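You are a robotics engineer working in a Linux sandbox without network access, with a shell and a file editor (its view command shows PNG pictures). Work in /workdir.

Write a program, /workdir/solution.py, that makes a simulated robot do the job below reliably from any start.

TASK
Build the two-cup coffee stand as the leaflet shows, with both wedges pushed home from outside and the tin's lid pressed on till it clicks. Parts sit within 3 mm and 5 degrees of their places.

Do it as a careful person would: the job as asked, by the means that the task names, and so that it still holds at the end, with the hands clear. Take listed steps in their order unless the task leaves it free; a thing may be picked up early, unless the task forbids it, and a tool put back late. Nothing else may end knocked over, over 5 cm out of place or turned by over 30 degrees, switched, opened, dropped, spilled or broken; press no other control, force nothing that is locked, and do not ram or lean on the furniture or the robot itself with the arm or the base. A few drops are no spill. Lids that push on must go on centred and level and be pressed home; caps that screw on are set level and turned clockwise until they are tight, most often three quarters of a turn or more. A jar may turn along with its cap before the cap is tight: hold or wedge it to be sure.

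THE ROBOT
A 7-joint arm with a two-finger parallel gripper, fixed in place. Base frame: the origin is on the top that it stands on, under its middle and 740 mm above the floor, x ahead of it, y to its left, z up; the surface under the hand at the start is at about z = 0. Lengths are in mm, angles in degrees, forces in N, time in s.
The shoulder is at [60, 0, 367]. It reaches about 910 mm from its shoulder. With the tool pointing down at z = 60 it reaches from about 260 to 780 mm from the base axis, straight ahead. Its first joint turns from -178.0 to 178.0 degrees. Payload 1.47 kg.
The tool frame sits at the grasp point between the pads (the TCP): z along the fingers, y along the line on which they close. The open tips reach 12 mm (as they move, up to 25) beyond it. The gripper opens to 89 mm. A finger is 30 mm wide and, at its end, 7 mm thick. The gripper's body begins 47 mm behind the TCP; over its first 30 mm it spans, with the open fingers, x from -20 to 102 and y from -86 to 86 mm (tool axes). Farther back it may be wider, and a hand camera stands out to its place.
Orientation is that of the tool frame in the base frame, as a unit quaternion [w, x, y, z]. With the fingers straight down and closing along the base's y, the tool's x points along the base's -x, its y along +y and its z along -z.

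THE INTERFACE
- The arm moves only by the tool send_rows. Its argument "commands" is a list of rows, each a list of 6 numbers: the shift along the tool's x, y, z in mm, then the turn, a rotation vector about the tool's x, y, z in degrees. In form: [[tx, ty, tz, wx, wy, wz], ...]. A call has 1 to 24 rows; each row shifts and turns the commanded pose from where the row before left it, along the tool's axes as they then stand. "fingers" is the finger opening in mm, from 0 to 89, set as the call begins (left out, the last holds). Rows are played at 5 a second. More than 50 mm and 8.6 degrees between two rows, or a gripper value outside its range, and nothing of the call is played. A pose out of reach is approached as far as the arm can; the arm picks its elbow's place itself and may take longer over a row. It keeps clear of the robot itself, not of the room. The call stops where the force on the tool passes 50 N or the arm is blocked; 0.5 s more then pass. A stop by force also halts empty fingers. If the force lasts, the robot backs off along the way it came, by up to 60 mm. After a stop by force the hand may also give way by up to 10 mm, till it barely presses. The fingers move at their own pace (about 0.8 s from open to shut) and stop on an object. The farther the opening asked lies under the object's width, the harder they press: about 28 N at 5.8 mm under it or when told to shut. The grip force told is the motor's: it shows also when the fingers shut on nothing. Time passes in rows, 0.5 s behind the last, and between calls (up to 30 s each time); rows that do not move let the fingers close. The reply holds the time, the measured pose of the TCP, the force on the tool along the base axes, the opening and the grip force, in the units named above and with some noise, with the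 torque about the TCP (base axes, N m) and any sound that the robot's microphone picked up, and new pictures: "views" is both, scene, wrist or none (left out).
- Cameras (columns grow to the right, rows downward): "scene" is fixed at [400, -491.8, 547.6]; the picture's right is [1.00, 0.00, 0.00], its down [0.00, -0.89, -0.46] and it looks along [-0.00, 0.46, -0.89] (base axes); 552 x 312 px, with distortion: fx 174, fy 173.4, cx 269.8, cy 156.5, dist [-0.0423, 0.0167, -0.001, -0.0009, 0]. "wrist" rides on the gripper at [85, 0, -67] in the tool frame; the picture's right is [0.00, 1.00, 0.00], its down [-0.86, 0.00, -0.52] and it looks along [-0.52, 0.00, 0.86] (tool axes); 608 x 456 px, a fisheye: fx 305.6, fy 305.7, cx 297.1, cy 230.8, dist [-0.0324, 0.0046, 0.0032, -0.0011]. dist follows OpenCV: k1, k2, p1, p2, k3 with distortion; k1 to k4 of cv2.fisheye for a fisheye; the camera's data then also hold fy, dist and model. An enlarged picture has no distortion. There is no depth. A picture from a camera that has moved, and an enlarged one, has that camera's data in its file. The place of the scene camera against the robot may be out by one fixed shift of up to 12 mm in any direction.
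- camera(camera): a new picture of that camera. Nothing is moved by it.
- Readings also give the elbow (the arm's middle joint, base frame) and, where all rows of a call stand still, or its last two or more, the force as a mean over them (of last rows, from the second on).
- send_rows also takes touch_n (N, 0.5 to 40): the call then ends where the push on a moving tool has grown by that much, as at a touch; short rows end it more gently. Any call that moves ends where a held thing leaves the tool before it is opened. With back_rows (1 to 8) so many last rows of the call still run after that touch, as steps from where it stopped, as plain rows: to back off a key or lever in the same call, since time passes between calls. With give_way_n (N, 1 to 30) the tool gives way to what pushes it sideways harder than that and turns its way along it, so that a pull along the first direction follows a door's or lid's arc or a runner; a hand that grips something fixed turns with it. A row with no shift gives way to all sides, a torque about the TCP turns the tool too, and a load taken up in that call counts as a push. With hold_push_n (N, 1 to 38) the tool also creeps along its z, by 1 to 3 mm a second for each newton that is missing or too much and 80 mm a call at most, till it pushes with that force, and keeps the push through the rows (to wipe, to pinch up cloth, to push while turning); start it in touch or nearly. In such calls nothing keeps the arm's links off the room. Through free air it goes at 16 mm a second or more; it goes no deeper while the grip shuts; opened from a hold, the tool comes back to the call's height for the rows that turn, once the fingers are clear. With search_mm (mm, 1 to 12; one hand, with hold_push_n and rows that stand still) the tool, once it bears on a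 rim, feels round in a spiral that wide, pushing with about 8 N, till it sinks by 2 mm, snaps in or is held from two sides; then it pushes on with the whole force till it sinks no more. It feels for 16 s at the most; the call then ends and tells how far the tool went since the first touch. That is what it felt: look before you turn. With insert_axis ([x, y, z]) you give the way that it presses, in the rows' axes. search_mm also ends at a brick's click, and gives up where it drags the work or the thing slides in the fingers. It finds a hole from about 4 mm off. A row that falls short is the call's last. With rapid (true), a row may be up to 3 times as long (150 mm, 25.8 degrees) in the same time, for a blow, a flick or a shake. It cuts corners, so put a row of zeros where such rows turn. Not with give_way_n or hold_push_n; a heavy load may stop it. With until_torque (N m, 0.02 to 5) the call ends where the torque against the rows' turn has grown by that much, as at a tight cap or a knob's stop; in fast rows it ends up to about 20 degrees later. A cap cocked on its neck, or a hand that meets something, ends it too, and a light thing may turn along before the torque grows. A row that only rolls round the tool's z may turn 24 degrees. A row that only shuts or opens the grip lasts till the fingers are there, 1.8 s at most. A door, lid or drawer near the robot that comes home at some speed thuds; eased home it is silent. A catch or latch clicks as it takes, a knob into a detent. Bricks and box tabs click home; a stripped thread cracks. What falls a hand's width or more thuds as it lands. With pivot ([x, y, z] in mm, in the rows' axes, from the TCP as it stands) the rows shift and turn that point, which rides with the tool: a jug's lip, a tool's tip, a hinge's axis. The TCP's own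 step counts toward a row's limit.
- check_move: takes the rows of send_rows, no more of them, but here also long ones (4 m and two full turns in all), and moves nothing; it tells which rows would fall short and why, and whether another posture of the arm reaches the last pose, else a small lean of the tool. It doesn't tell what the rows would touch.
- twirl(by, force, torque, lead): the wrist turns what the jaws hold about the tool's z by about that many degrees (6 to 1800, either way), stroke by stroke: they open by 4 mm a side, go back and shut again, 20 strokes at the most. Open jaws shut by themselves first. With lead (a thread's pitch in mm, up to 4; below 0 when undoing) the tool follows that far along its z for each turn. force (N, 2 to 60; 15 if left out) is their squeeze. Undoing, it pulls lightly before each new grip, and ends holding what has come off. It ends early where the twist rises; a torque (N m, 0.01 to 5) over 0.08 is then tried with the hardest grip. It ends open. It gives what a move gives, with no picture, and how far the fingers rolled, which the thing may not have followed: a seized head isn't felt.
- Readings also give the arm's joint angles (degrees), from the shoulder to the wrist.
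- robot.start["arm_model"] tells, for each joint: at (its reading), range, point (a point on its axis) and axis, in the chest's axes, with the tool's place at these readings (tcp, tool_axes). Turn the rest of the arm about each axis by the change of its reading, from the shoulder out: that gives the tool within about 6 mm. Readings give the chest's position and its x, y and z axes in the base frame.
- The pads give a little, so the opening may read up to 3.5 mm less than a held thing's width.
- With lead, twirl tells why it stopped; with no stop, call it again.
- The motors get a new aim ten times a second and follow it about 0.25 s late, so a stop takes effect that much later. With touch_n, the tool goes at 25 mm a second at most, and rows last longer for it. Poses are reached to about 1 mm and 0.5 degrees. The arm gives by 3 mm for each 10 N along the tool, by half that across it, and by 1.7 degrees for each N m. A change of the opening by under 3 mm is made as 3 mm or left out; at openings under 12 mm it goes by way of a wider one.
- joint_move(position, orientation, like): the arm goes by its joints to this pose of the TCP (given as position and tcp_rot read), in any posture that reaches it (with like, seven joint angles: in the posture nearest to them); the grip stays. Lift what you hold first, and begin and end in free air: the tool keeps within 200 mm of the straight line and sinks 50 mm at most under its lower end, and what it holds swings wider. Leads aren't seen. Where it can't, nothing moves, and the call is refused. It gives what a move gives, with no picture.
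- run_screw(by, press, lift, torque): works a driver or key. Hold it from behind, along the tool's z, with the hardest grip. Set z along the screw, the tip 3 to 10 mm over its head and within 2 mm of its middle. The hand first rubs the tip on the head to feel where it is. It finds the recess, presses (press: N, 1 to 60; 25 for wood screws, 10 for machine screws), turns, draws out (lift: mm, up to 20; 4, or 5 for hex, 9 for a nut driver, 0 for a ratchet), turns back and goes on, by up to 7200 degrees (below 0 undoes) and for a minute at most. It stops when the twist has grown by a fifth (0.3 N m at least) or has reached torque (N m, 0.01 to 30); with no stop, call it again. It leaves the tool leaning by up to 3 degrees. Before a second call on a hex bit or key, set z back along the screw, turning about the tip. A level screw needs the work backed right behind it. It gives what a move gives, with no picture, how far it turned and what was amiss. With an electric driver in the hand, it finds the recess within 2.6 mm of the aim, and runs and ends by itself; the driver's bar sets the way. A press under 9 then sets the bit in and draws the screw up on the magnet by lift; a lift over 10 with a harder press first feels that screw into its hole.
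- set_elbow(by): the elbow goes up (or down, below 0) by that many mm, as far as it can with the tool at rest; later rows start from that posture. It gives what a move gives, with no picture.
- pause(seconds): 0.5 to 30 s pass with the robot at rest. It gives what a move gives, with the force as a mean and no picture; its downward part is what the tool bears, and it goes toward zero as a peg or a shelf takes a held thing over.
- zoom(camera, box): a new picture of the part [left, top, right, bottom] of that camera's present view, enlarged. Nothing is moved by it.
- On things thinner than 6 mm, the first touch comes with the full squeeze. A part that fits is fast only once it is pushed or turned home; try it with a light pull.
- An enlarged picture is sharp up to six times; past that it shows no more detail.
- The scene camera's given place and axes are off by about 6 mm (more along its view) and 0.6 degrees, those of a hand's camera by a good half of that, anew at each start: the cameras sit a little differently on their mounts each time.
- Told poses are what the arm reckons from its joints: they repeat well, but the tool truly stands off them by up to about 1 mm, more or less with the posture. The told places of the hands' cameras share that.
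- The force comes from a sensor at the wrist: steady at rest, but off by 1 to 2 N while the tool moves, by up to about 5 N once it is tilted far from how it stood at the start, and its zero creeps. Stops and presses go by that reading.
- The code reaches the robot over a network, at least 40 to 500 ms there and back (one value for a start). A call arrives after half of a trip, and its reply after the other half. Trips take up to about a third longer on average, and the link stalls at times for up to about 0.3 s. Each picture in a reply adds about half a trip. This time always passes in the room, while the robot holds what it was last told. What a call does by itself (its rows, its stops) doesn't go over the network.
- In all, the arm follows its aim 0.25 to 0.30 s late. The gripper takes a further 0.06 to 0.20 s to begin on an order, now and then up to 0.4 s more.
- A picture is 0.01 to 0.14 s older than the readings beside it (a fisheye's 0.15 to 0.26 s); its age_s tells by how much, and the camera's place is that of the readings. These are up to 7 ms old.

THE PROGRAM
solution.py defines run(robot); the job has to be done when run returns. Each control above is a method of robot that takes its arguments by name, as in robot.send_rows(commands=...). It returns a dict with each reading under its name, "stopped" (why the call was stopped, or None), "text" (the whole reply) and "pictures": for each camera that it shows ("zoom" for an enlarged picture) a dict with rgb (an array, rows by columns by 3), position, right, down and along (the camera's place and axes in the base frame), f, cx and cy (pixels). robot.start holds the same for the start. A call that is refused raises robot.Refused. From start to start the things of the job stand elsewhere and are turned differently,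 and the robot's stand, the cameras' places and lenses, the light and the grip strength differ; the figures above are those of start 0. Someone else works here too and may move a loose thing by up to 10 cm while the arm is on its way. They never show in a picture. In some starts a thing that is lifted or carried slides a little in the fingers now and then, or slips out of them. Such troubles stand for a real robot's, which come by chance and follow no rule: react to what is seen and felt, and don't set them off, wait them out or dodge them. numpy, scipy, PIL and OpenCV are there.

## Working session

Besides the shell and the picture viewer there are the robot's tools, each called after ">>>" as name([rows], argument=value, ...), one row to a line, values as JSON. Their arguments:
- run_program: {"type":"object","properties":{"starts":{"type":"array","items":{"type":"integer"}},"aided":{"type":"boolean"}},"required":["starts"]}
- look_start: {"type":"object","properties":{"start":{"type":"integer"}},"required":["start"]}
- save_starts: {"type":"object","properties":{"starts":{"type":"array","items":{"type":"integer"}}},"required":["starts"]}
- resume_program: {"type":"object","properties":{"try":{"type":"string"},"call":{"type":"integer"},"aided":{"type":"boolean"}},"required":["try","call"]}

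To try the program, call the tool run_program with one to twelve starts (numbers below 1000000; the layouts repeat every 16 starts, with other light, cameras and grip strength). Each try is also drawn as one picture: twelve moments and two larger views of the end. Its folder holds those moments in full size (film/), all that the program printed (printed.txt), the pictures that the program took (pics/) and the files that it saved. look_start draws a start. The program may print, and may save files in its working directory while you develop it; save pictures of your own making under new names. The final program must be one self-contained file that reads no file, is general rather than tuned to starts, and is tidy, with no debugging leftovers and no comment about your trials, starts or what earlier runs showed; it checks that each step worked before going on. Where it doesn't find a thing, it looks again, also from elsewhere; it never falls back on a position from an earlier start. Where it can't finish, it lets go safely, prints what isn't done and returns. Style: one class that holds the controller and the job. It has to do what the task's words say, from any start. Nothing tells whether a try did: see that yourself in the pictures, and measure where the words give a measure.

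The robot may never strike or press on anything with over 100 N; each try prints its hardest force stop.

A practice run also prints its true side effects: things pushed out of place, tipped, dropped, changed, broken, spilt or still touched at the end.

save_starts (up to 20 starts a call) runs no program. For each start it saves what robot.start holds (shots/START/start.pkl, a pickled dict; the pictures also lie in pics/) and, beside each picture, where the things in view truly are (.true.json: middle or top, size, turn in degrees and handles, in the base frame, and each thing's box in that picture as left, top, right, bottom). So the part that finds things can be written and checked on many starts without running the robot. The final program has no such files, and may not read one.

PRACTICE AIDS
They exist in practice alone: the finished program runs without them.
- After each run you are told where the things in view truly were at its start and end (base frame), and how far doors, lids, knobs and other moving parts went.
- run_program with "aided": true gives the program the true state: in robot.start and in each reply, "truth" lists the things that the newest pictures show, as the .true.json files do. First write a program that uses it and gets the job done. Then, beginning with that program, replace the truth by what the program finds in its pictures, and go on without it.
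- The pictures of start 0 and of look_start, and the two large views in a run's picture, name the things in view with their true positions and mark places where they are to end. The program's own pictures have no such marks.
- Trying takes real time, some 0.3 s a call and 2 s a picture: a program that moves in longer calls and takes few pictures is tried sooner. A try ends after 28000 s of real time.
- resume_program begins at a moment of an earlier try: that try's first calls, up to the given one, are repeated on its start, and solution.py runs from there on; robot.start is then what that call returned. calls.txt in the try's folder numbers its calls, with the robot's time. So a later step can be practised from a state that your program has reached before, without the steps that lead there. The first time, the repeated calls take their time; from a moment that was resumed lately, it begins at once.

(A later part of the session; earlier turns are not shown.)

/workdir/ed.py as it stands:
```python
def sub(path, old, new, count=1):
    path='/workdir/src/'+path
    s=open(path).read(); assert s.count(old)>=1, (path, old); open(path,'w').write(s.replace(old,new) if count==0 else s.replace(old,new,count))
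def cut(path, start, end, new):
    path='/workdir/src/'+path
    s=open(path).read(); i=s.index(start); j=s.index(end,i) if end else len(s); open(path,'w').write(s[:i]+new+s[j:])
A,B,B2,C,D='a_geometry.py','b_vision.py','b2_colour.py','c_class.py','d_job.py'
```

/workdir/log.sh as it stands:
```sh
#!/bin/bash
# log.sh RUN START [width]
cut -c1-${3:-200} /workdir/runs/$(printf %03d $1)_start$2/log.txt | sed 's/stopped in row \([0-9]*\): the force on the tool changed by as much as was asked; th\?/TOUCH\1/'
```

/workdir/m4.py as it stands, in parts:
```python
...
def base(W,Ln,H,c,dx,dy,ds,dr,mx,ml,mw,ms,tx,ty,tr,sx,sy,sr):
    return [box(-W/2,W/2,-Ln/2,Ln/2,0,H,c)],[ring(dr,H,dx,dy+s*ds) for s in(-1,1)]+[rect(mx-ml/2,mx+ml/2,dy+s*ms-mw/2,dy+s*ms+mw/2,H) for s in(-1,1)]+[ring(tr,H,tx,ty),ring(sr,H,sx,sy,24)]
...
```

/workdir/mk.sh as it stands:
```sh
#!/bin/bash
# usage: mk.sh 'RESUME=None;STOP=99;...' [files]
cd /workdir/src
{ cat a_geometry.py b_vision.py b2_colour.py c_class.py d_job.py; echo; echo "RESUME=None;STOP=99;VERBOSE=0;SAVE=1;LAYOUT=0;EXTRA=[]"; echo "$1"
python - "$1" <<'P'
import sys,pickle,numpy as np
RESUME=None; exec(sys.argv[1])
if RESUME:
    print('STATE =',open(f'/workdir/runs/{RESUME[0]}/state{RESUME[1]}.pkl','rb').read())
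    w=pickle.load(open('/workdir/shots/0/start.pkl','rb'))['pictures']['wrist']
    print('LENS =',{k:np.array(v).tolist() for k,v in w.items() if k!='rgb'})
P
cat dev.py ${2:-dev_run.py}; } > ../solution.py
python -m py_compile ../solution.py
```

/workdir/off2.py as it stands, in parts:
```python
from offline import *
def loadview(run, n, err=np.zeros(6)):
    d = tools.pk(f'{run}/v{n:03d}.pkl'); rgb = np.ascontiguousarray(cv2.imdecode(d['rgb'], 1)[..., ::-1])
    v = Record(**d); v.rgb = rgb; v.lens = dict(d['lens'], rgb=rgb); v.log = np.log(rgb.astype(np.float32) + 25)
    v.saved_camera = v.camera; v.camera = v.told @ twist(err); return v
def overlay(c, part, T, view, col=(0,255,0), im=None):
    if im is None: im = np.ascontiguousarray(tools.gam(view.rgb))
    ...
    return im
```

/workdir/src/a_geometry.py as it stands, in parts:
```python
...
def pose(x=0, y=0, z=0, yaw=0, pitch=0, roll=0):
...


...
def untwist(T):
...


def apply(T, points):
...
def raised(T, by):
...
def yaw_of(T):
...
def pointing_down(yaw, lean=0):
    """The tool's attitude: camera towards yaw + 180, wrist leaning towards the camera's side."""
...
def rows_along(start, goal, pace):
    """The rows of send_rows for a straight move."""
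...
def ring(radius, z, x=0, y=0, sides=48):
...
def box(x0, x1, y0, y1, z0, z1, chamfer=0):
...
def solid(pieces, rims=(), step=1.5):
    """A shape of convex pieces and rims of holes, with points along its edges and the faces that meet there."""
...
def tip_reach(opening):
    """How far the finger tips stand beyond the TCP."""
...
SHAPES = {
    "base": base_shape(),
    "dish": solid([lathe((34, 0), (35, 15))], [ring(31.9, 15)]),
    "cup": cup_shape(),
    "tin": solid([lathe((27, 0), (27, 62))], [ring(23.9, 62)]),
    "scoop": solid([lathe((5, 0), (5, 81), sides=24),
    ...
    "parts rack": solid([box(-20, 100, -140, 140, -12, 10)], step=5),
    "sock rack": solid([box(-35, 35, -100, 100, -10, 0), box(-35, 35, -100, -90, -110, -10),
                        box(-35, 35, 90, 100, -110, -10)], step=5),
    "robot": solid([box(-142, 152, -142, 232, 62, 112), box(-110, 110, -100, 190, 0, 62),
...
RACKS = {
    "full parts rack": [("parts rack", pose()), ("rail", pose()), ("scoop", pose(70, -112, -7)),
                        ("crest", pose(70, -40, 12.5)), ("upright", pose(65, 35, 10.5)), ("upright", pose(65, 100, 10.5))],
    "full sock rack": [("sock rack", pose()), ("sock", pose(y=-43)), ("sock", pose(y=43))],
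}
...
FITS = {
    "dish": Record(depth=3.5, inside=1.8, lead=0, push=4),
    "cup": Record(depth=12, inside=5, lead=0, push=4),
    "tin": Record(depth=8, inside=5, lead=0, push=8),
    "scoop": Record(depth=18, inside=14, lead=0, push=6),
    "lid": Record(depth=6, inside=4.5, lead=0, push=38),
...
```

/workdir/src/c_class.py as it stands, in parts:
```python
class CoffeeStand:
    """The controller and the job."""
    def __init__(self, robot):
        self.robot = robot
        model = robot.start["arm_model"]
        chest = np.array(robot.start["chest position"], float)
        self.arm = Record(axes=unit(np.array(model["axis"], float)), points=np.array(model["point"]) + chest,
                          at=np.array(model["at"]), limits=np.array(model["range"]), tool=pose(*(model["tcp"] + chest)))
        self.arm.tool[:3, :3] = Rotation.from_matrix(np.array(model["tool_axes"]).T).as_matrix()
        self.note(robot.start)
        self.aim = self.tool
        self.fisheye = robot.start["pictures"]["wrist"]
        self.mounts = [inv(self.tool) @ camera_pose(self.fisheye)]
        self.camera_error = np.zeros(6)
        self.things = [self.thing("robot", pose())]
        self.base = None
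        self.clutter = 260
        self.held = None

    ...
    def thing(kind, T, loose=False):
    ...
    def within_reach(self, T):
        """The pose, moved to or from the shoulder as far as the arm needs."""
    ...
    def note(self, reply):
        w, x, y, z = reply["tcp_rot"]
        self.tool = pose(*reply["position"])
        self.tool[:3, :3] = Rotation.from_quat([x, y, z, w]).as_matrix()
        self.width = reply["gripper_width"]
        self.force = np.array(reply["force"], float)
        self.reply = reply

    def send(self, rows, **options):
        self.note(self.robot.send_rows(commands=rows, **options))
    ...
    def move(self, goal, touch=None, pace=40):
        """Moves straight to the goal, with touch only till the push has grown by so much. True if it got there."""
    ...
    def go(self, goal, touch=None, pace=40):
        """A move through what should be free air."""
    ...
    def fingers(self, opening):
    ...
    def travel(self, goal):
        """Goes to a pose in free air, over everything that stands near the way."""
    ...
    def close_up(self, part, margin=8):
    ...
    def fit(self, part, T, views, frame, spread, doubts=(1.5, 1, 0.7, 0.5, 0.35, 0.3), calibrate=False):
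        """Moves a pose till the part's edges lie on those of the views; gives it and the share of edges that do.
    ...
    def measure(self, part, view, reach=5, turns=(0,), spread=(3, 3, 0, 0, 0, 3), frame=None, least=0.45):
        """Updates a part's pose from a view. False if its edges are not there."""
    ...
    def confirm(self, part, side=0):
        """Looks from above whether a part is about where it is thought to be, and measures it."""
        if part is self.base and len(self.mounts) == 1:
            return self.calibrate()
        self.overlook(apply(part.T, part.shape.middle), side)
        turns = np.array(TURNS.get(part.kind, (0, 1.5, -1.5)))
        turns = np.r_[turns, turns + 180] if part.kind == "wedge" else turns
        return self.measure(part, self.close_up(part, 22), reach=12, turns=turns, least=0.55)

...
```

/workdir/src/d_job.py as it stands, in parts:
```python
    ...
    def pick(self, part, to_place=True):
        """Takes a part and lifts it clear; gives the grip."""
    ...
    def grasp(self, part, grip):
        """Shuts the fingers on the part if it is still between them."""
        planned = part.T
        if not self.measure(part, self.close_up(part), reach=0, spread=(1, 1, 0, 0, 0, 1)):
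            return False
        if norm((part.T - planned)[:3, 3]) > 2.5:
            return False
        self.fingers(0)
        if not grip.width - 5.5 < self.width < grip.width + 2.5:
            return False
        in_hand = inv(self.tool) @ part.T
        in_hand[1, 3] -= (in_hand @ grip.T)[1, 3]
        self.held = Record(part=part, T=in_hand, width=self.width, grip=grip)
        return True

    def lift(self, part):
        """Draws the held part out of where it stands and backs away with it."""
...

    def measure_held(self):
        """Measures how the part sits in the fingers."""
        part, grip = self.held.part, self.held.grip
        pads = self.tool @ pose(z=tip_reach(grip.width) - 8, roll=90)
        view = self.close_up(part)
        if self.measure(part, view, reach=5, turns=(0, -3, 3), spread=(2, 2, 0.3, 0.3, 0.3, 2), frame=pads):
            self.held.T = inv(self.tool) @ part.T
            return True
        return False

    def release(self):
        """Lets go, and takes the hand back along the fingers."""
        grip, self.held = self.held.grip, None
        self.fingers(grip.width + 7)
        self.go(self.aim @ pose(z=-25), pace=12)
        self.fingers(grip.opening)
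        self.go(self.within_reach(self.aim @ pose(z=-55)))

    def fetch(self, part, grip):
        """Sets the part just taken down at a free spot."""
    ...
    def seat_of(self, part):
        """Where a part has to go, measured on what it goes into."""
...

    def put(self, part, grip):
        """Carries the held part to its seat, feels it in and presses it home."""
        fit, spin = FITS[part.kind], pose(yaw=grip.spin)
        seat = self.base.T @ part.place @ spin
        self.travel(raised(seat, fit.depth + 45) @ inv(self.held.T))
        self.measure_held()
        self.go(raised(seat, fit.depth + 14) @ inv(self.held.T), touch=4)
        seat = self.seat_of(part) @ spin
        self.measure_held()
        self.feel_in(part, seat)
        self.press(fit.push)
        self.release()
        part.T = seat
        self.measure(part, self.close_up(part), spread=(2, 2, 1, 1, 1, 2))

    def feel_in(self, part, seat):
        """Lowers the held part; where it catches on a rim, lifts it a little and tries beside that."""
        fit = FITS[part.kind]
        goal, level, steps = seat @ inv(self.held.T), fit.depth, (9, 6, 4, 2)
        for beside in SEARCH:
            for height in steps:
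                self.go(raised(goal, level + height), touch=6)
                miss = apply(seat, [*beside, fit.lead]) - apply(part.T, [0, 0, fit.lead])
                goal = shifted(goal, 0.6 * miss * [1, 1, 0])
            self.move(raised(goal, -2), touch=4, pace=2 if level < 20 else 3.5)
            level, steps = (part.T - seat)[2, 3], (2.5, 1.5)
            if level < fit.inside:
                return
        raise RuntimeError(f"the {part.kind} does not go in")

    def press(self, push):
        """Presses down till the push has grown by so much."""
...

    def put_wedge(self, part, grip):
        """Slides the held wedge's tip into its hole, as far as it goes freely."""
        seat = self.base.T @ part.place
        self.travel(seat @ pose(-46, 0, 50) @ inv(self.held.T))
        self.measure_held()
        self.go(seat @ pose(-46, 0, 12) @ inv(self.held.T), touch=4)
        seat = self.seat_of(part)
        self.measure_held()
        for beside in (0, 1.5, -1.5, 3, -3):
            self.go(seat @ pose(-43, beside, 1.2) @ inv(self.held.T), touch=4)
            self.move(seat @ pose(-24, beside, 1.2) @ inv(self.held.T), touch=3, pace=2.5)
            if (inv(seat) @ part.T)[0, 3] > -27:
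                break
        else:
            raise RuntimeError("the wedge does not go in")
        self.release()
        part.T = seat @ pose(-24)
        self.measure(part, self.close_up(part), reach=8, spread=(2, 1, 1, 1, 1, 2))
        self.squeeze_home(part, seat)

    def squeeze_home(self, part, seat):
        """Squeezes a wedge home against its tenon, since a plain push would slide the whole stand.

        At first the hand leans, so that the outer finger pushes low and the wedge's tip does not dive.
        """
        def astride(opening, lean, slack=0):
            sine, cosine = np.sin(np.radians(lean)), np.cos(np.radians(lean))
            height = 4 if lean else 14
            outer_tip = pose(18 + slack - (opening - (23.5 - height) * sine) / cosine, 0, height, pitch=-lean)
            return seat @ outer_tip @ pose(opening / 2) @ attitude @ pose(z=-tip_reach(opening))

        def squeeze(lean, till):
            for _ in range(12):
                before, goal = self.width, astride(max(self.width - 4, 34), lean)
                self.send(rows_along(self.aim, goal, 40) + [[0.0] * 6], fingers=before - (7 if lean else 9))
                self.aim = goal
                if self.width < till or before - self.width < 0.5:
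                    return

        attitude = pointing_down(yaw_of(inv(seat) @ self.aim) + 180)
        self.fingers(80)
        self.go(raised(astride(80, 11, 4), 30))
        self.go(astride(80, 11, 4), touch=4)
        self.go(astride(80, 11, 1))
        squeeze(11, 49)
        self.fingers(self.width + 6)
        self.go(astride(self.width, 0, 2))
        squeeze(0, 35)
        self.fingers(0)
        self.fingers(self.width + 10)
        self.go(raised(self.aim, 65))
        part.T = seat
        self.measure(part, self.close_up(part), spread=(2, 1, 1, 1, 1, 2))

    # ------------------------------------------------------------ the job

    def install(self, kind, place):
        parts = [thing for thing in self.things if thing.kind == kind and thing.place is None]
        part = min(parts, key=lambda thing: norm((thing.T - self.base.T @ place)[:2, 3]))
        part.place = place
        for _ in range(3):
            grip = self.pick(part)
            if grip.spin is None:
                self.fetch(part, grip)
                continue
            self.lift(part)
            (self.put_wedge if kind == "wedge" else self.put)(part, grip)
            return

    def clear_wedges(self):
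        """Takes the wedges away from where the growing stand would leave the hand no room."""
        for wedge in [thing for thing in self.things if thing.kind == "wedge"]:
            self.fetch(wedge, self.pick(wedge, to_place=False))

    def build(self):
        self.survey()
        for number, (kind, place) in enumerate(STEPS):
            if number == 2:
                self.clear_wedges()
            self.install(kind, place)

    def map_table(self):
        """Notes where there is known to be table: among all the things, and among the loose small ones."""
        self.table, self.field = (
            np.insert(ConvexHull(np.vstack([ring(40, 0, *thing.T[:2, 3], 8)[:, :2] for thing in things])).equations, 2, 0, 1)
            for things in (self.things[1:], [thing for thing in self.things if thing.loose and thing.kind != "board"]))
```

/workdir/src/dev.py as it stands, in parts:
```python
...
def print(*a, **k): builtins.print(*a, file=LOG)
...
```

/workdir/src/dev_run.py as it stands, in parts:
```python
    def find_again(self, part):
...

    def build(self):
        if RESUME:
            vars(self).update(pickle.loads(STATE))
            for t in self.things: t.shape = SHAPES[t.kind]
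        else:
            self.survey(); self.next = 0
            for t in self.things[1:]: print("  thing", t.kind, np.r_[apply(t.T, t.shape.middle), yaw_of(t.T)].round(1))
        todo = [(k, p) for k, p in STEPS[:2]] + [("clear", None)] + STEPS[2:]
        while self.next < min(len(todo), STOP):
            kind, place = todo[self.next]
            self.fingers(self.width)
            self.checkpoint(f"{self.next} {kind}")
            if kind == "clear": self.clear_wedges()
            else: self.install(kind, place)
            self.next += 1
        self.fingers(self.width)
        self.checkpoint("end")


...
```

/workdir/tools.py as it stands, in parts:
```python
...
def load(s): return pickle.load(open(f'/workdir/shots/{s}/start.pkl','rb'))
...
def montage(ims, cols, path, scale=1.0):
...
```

View /workdir/tmp/a.png

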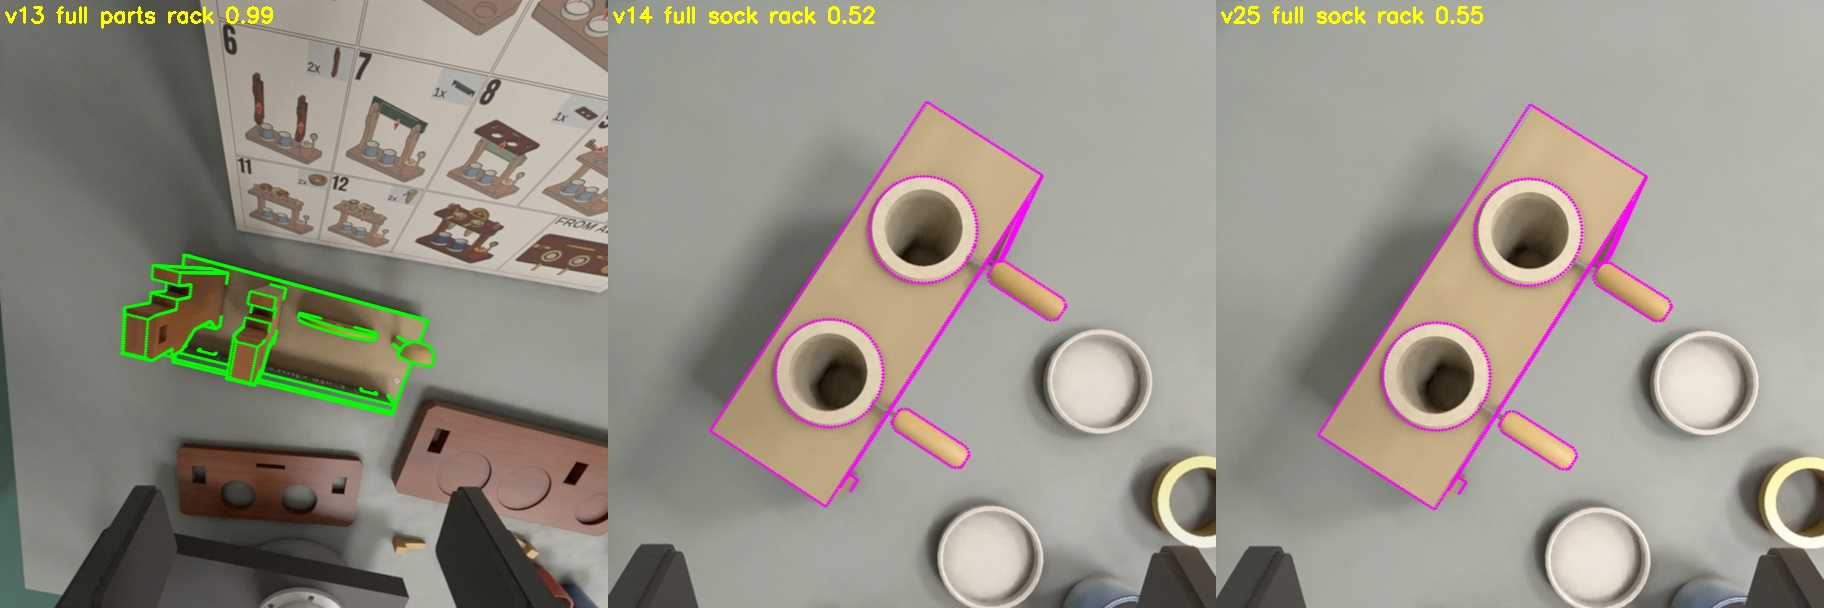

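```bash
cd /workdir && cat > tmp/t6.py <<'E'
import sys; sys.path.insert(0,'/workdir')
from off2 import *
c=CoffeeStand(Record(start=tools.load(0))); D=[]
for s,n in ((1,14),(1,25),(2,14),(3,14)):
    run=f'runs/027_start{s}'; v=loadview(run,n); v.camera=v.saved_camera; D.append((v,tools.pk(f'{run}/f{n:03d}full sock rack.pkl')['T']))
def shape(hx,hy,top,th,leg):
    P=[box(-hx,hx,-hy,hy,top-th,top),box(-hx,hx,-hy,-hy+leg,-110,top-th),box(-hx,hx,hy-leg,hy,-110,top-th)]
    return solid(P+[apply(pose(y=y),p) for y in (-43,43) for p in SHAPES['sock'].pieces],[ring(19.4,4.5,0,y) for y in (-43,43)])
def ev(p):
    part=c.thing('cup',None); part.shape=shape(*p)
    return np.array([c.fit(part,T,[v],T,(3,3,0,0,0,2))[1] for v,T in D])
p=[35,100,0,10,10]; best=ev(p).mean(); print(ev(p))
for rep in range(2):
  for i,ds in enumerate(((-1,-.5,.5,1),(-2,-1,-.5,.5,1),(-2,-1,1),(-4,-2,2),(-4,-2,2,4))):
    for d in ds:
        q=list(p); q[i]+=d; e=ev(q).mean()
        if e>best+0.003: best,p=e,q
print(p,ev(p))
E
python tmp/t6.py; ./mk.sh 'STOP=13;RESUME=("027_start3",464);VERBOSE=1'
```

```text
[0.57 0.59 0.65 0.6 ]
[34, 100, 0, 12, 16] [0.77 0.77 0.87 0.8 ]
```

>>> resume_program(try="027_start3", call=464)

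```text
start 3: the program ran to its end; ended at 774 s after 57 calls; force stops 0; side effects: none; picture: runs/028_start3/film.png
truly, at the start (base frame, mm): drip dish middle [300.0, -479.0, 8.0], turned -98.0 degrees; enamel cup middle [88.0, -462.0, 29.0], turned -67.0 degrees; stand upright middle [440.0, 195.0, 116.0], turned -90.0 degrees; locking wedge middle [123.0, -173.0, 12.0], turned -68.0 degrees; brass collar middle [233.0, -695.0, 11.0], turned -86.0 degrees; flannel coffee sock middle [433.0, -542.0, 72.0], turned -90.0 degrees; drip dish middle [251.0, -589.0, 8.0], turned -106.0 degrees; enamel cup middle [121.0, -567.0, 29.0], turned -98.0 degrees; stand upright middle [440.0, 130.0, 116.0], turned -90.0 degrees; locking wedge middle [186.0, -195.0, 12.0], turned 61.0 degrees; brass collar middle [375.0, -719.0, 11.0], turned -104.0 degrees; flannel coffee sock middle [433.0, -628.0, 72.0], turned -90.0 degrees; name rail middle [375.0, 95.0, 36.0], turned -90.0 degrees; stand top board middle [234.0, 112.0, 7.0], turned -105.0 degrees; painted crest middle [445.0, 55.0, 42.0], turned -90.0 degrees; wooden coffee scoop middle [448.0, -17.0, 62.0], turned -90.0 degrees
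truly, at the end (base frame, mm): drip dish middle [298.0, -170.0, 32.0], turned -69.0 degrees; enamel cup middle [286.0, -170.0, 57.0], turned -89.0 degrees; stand upright middle [337.0, -115.0, 120.0], turned -90.0 degrees; locking wedge middle [276.0, -567.0, 12.0], turned -128.0 degrees; brass collar middle [233.0, -695.0, 11.0], turned -86.0 degrees; flannel coffee sock middle [433.0, -542.0, 72.0], turned -90.0 degrees; drip dish middle [297.0, -260.0, 32.0], turned -77.0 degrees; enamel cup middle [286.0, -259.0, 57.0], turned -93.0 degrees; stand upright middle [337.0, -315.0, 120.0], turned -90.0 degrees; locking wedge middle [328.0, -116.0, 215.0], turned -90.0 degrees; brass collar middle [375.0, -719.0, 11.0], turned -104.0 degrees; flannel coffee sock middle [433.0, -628.0, 72.0], turned -90.0 degrees; name rail middle [353.0, -215.0, 164.0], turned -90.0 degrees; stand top board middle [312.0, -216.0, 195.0], turned -90.0 degrees; painted crest middle [445.0, 55.0, 42.0], turned -90.0 degrees; wooden coffee scoop middle [357.0, -377.0, 66.0], turned -90.0 degrees
```

```bash
cd /workdir; ./log.sh 28 3 150 | sed 's/ q\[.*\]//' | tail -38; python - <<'P'
import cv2
from tools import *
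fs=['runs/027_start3/f103wedge.jpg','runs/027_start3/f104wedge.jpg','runs/027_start3/f111wedge.jpg']
montage([cv2.imread(f)[...,::-1] for f in fs],3,'tmp/a.png',1)
P
awk '$1>=484 && $1<=509{printf "%s:%s ",$1,$2}' runs/027_start3/calls.txt
```

```text
   #485 t689.2 send_ {'touch_n': 3} p[327.7, -74.0, 245.1] F[-1.0, 0.2, 0.6] w16.0/28.3  
   #486 t690.5 send_ {'fingers': 23.0} p[327.8, -73.9, 245.1] F[0.4, 0.2, 0.0] w23.2/0.7  
   #487 t692.0 send_ {} p[326.9, -73.8, 269.8] F[0.3, -0.4, -0.2] w22.8/0.0  
   #488 t693.2 send_ {'fingers': 30.0} p[326.9, -73.8, 269.7] F[0.3, -0.5, -0.3] w30.0/0.0  
   #489 t694.5 send_ {} p[324.5, -74.0, 324.9] F[0.3, -0.4, -0.2] w30.0/0.0  
 v103 wedge ok 0.98 at [327.79 -76.17 203.01 -89.48   0.35   0.11] d [-5.42 -1.38  0.11  0.57  0.2   0.22] (0.1s)
   #491 t696.5 send_ {'fingers': 80.0} p[324.4, -74.0, 324.6] F[0.4, -0.4, -0.2] w80.0/0.0  
   #492 t697.7 send_ {} p[330.2, -86.2, 260.3] F[-0.1, -0.5, -0.2] w80.0/0.0  
   #493 t699.8 send_ {'touch_n': 4} p[329.6, -86.6, 230.5] F[-0.1, -0.5, -0.4] w80.0/0.1  
   #494 t700.8 send_ {} p[330.1, -83.5, 230.1] F[0.0, -0.6, -0.3] w80.0/0.1  
   #495 t701.9 send_ {'fingers': 73.0} p[329.8, -85.3, 231.1] F[-0.3, -0.7, -0.2] w72.8/0.2  
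   #496 t703.0 send_ {'fingers': 65.8} p[329.8, -88.3, 232.6] F[0.0, -0.9, 0.1] w66.0/0.1  
   #497 t704.3 send_ {'fingers': 59.0} p[329.7, -90.6, 233.2] F[0.1, 0.3, -0.3] w63.2/10.3  
   #498 t705.3 send_ {'fingers': 56.2} p[329.9, -92.2, 234.1] F[-0.9, 1.8, 0.5] w60.4/9.8  
   #499 t706.4 send_ {'fingers': 53.4} p[329.9, -93.2, 234.8] F[-0.6, 2.0, 1.5] w58.0/9.5  
   #500 t707.5 send_ {'fingers': 51.0} p[330.2, -94.3, 235.5] F[-1.1, 2.2, 3.2] w55.6/10.2  
   #501 t708.5 send_ {'fingers': 48.6} p[330.4, -96.0, 235.7] F[-1.3, 0.8, 3.3] w53.6/11.0  
   #502 t709.6 send_ {'fingers': 46.6} p[330.5, -97.5, 236.1] F[-1.8, 0.6, 4.7] w51.6/11.1  
   #503 t710.6 send_ {'fingers': 44.6} p[330.1, -98.4, 236.2] F[-1.5, 0.8, 4.6] w50.0/12.6  
   #504 t716.5 send_ {'fingers': 43.0} p[330.1, -99.2, 236.3] F[-1.7, 0.8, 4.1] w48.4/13.4  
   #505 t718.7 send_ {'fingers': 54.4} p[330.0, -99.2, 236.3] F[-0.3, -0.3, -0.3] w54.8/0.0  
   #506 t720.0 send_ {} p[330.0, -98.6, 239.6] F[0.5, -0.6, -0.1] w54.8/0.0  
   #507 t721.2 send_ {'fingers': 45.8} p[330.1, -98.6, 239.8] F[0.7, -0.9, 0.2] w46.0/0.5  
   #508 t722.3 send_ {'fingers': 37.0} p[329.6, -102.7, 239.9] F[0.2, 0.9, -1.7] w44.0/18.2  
   #509 t723.4 send_ {'fingers': 35.0} p[329.7, -104.1, 240.5] F[0.6, 1.1, -1.6] w43.2/25.7  
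   #510 t729.2 send_ {'fingers': 34.2} p[330.3, -104.7, 241.3] F[-0.1, 0.5, -1.3] w41.6/22.5  
   #511 t735.1 send_ {'fingers': 32.6} p[330.3, -104.8, 241.0] F[0.1, 0.0, -2.1] w40.8/19.8  
   #512 t741.0 send_ {'fingers': 31.799999999999997} p[329.8, -105.3, 241.2] F[0.6, 0.0, -2.0] w40.0/17.8  
   #513 t746.8 send_ {'fingers': 31.0} p[330.2, -106.0, 241.2] F[-0.1, -0.4, -2.5] w38.4/23.2  
   #514 t752.7 send_ {'fingers': 29.4} p[329.9, -107.2, 241.2] F[0.3, 0.6, -1.3] w37.2/19.6  
   #515 t758.6 send_ {'fingers': 28.200000000000003} p[329.9, -107.2, 241.2] F[0.3, 0.5, -1.7] w36.4/17.4  
   #516 t764.4 send_ {'fingers': 27.4} p[329.8, -107.3, 241.4] F[0.3, -0.7, -2.6] w34.4/22.9  
   #517 t770.3 send_ {'fingers': 0.0} p[329.8, -107.7, 240.7] F[0.4, -1.1, -2.4] w34.0/28.0  
   #518 t771.8 send_ {'fingers': 44.0} p[329.9, -107.7, 241.7] F[0.2, -0.5, -0.3] w43.6/0.0  
   #519 t773.0 send_ {} p[330.0, -106.9, 306.8] F[0.2, -0.4, -0.2] w43.6/0.1  
 v104 wedge ok 1.00 at [ 328.04 -106.15  202.38  -90.04    0.91   -0.2 ] d [ 0.55 -1.29 -0.44  0.26  0.77 -0.34] (0.1s)
   #521 t774.4 send_ {'fingers': 43.6} p[329.9, -107.0, 306.6] F[0.3, -0.5, -0.2] w43.6/0.0  
== end: call 521 t 774.4 cpu 2
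484:688.1 485:689.4 486:690.9 487:692.1 488:693.4 489:693.5 490:695.3 491:696.6 492:698.7 493:699.8 494:700.8 495:701.9 496:703.2 497:704.9 498:706.6 499:708.2 500:710.0 501:711.2 502:712.5 503:714.2 504:715.3 505:721.2 506:722.7 507:724.1 508:724.2 509:725.4 
```

View /workdir/tmp/a.png

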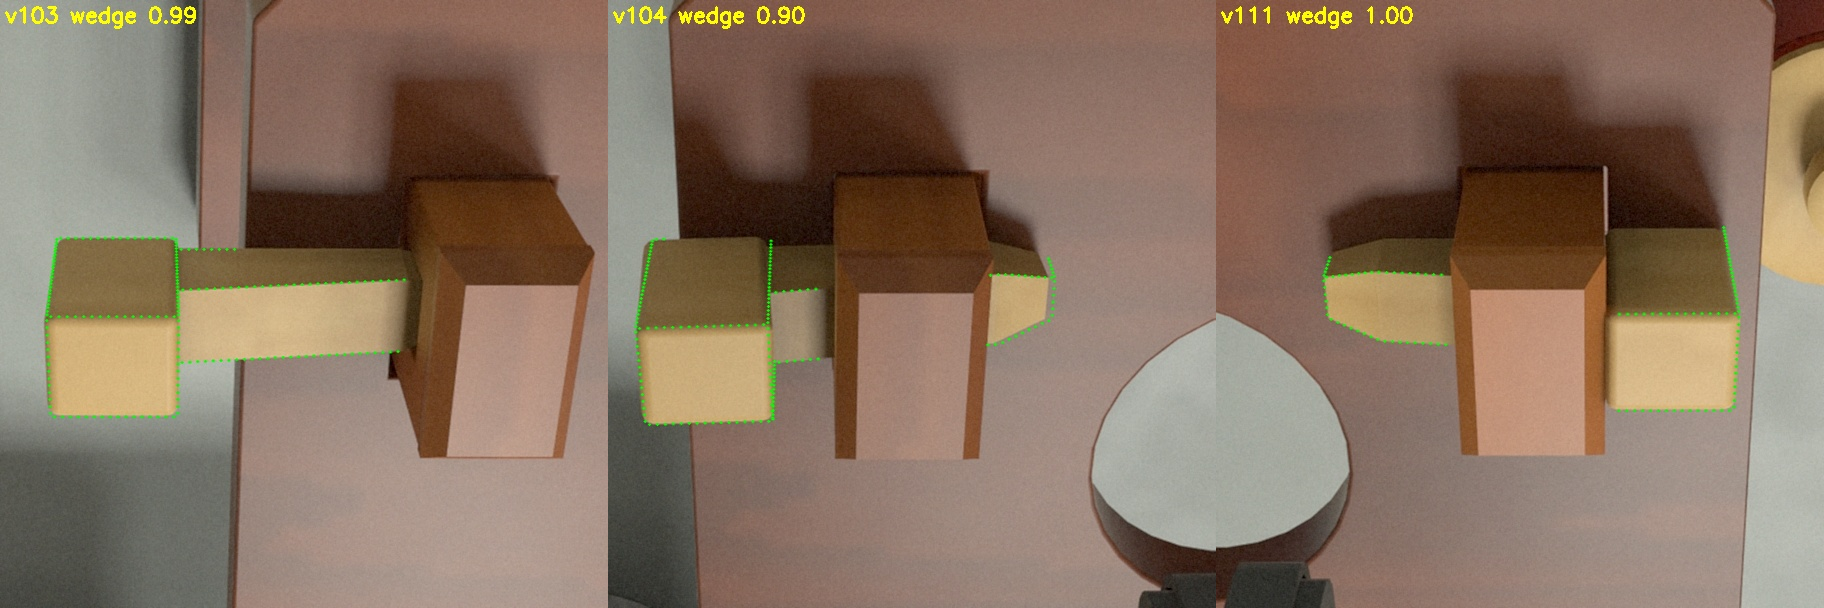

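```bash
cd /workdir && grep '#731' runs/027_start2/log.txt; python - <<'P'
from ed import *
sub(A,'''solid([box(-35, 35, -100, 100, -10, 0), box(-35, 35, -100, -90, -110, -10),
                        box(-35, 35, 90, 100, -110, -10)], step=5)''','''solid([box(-34, 34, -100, 100, -12, 0), box(-34, 34, -100, -84, -110, -12),
                        box(-34, 34, 84, 100, -110, -12)], step=5)''')
sub(C,'turns=turns, least=0.55)','turns=turns, least=0.45 if part.kind in RACKS else 0.6)')
sub(C,'''        self.reply = reply
''','''        self.reply = reply
        self.sounds.append(reply.get("heard"))
''')
sub(C,'''        self.note(robot.start)
''','''        self.sounds = []
        self.note(robot.start)
''')
sub(D,'self.held = Record(part=part, T=in_hand, width=self.width, grip=grip)','self.held = Record(part=part, T=in_hand, width=self.width, grip=grip, origin=part.T)')
cut(D,'    def measure_held(self):','    def release(self):','''    def measure_held(self):
        """Measures how the part sits in the fingers, where it may have slid or swung between the pads."""
        part, grip = self.held.part, self.held.grip
        pads = self.tool @ pose(z=tip_reach(grip.width) - 8, roll=90)
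        view, spread = self.close_up(part, 12), (2, 2, 0.3, 0.3, 0.3, 2)
        if not (self.measure(part, view, 5, (0, -3, 3), spread, pads, least=0.75)
                or self.measure(part, view, 14, range(-21, 22, 3), spread, pads)):
            raise RuntimeError(f"the {part.kind} is not seen in the fingers")
        self.held.T = inv(self.tool) @ part.T

''')
cut(D,'    def put(self, part, grip):','    def feel_in(','''    def put(self, part):
        """Carries the held part to its seat, feels it in and presses it home."""
        fit, spin = FITS[part.kind], pose(yaw=self.held.grip.spin)
        seat = self.base.T @ part.place @ spin
        self.travel(raised(seat, fit.depth + 45) @ inv(self.held.T))
        self.measure_held()
        self.go(raised(seat, fit.depth + 14) @ inv(self.held.T), touch=4)
        seat = self.seat_of(part) @ spin
        self.measure_held()
        self.sounds = []
        self.feel_in(part, seat)
        self.press(fit.push)
        self.release()
        part.T = seat

    def seated(self, part):
        """Looks whether a part sits in its place."""
        seat = part.T
        if not self.measure(part, self.close_up(part), reach=8, spread=(2, 2, 1, 1, 1, 2)):
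            return False
        off = untwist(inv(seat) @ part.T)
        self.report(part, off)
        return True

''')
sub(D,'def put_wedge(self, part, grip):','def put_wedge(self, part):')
cut(D,'    def squeeze_home(','    # ------------------------------------------------------------ the job','''    def squeeze_home(self, part, seat):
        """Squeezes a wedge home against its tenon, since a plain push would slide the whole stand.

        The hand leans, so that the outer finger pushes low on the head while the inner one clears the wedge's tip.
        """
        def astride(opening, lean, slack=0):
            sine, cosine = np.sin(np.radians(lean)), np.cos(np.radians(lean))
            height = max(4, 14 - opening * sine)
            outer_tip = pose(18 + slack - (opening - (23.5 - height) * sine) / cosine, 0, height, pitch=-lean)
            return seat @ outer_tip @ pose(opening / 2) @ attitude @ pose(z=-tip_reach(opening))

        def squeeze(lean, home):
            widths, under = [np.inf] * 3, 7
            while self.width > home + 0.8 and widths[-3] - self.width > 0.7:
                widths.append(self.width)
                goal = astride(max(self.width - 3.5, home), lean)
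                self.send(rows_along(self.aim, goal, 40) + [[0.0] * 6], fingers=self.width - under)
                self.aim, under = goal, min(12, under + 2 * (widths[-1] - self.width < 1.5))

        attitude = pointing_down(yaw_of(inv(seat) @ self.aim) + 180)
        self.fingers(80)
        self.go(raised(astride(80, 11, 4), 30))
        self.go(astride(80, 11, 4), touch=4)
        self.go(astride(80, 11, 1))
        for _ in range(3):
            squeeze(11, 36.5)
            self.fingers(self.width + 6)
            self.go(astride(self.width, 0, 2))
            squeeze(0, 34)
            self.fingers(0)
            home = self.width < 34.8
            self.fingers(self.width + 12)
            if home:
                break
            self.go(astride(self.width, 11, 2))
        self.go(raised(self.aim, 65))
        part.T = seat

''')
cut(D,'    def install(self','    def clear_wedges','''    def install(self, kind, place):
        """Takes the nearest part of a kind to its place, and tries again till it is seen to sit there."""
        parts = [thing for thing in self.things if thing.kind == kind and thing.place is None]
        part = min(parts, key=lambda thing: norm((thing.T - self.base.T @ place)[:2, 3]))
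        part.place = place
        for _ in range(8):
            try:
                if not self.held:
                    grip = self.pick(part)
                    if grip.spin is None:
                        self.fetch(part, grip)
                        continue
                    self.lift(part)
                (self.put_wedge if kind == "wedge" else self.put)(part)
                if self.seated(part):
                    return
            except RuntimeError as trouble:
                self.recover(part, trouble)
        raise RuntimeError(f"the {kind} is not in its place")

    def recover(self, part, trouble):
        """Backs away after a trouble, and looks for the part if it is no longer in the hand."""
        print(f"Trying again, since {trouble}.")
        self.aim = self.tool
        self.move(self.within_reach(raised(self.aim, 40)), touch=15)
        if not self.held:
            self.find_again(part)

''')
P
python - <<'P'
s=open('/workdir/src/dev_run.py').read()
s=s.replace('''    def build(self):''','''    def report(self, part, off):
        print("  SEATED", part.kind, off, "nominal", untwist(inv(self.base.T @ part.place) @ part.T)[:3], [x for x in self.sounds if x])

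    def squeeze_home(self, *a):
        global VERBOSE
        was, VERBOSE = VERBOSE, 1
        try: super().squeeze_home(*a)
        finally: VERBOSE = was

    def recover(self, part, trouble):
        print("TROUBLE", self.robot.n, self.reply["t"], trouble, "|", self.reply["text"][:300].replace("\\n", " "))
        builtins.print("trouble", self.robot.n, str(trouble)[:70])
        super().recover(part, trouble)

    def build(self):''')
open('/workdir/src/dev_run.py','w').write(s)
P
./mk.sh 'STOP=99'
```

```text
   #731 t1165.3 send_ {} p[159.8, -600.0, 319.7] F[0.3, -0.1, 0.1] w0.0/10.9 q[-79, 28, -2, 81, 1, 72, 45] stopped in row 7: the held thing left the tool; the commanded pose is now t {'heard': 'thud'}
```

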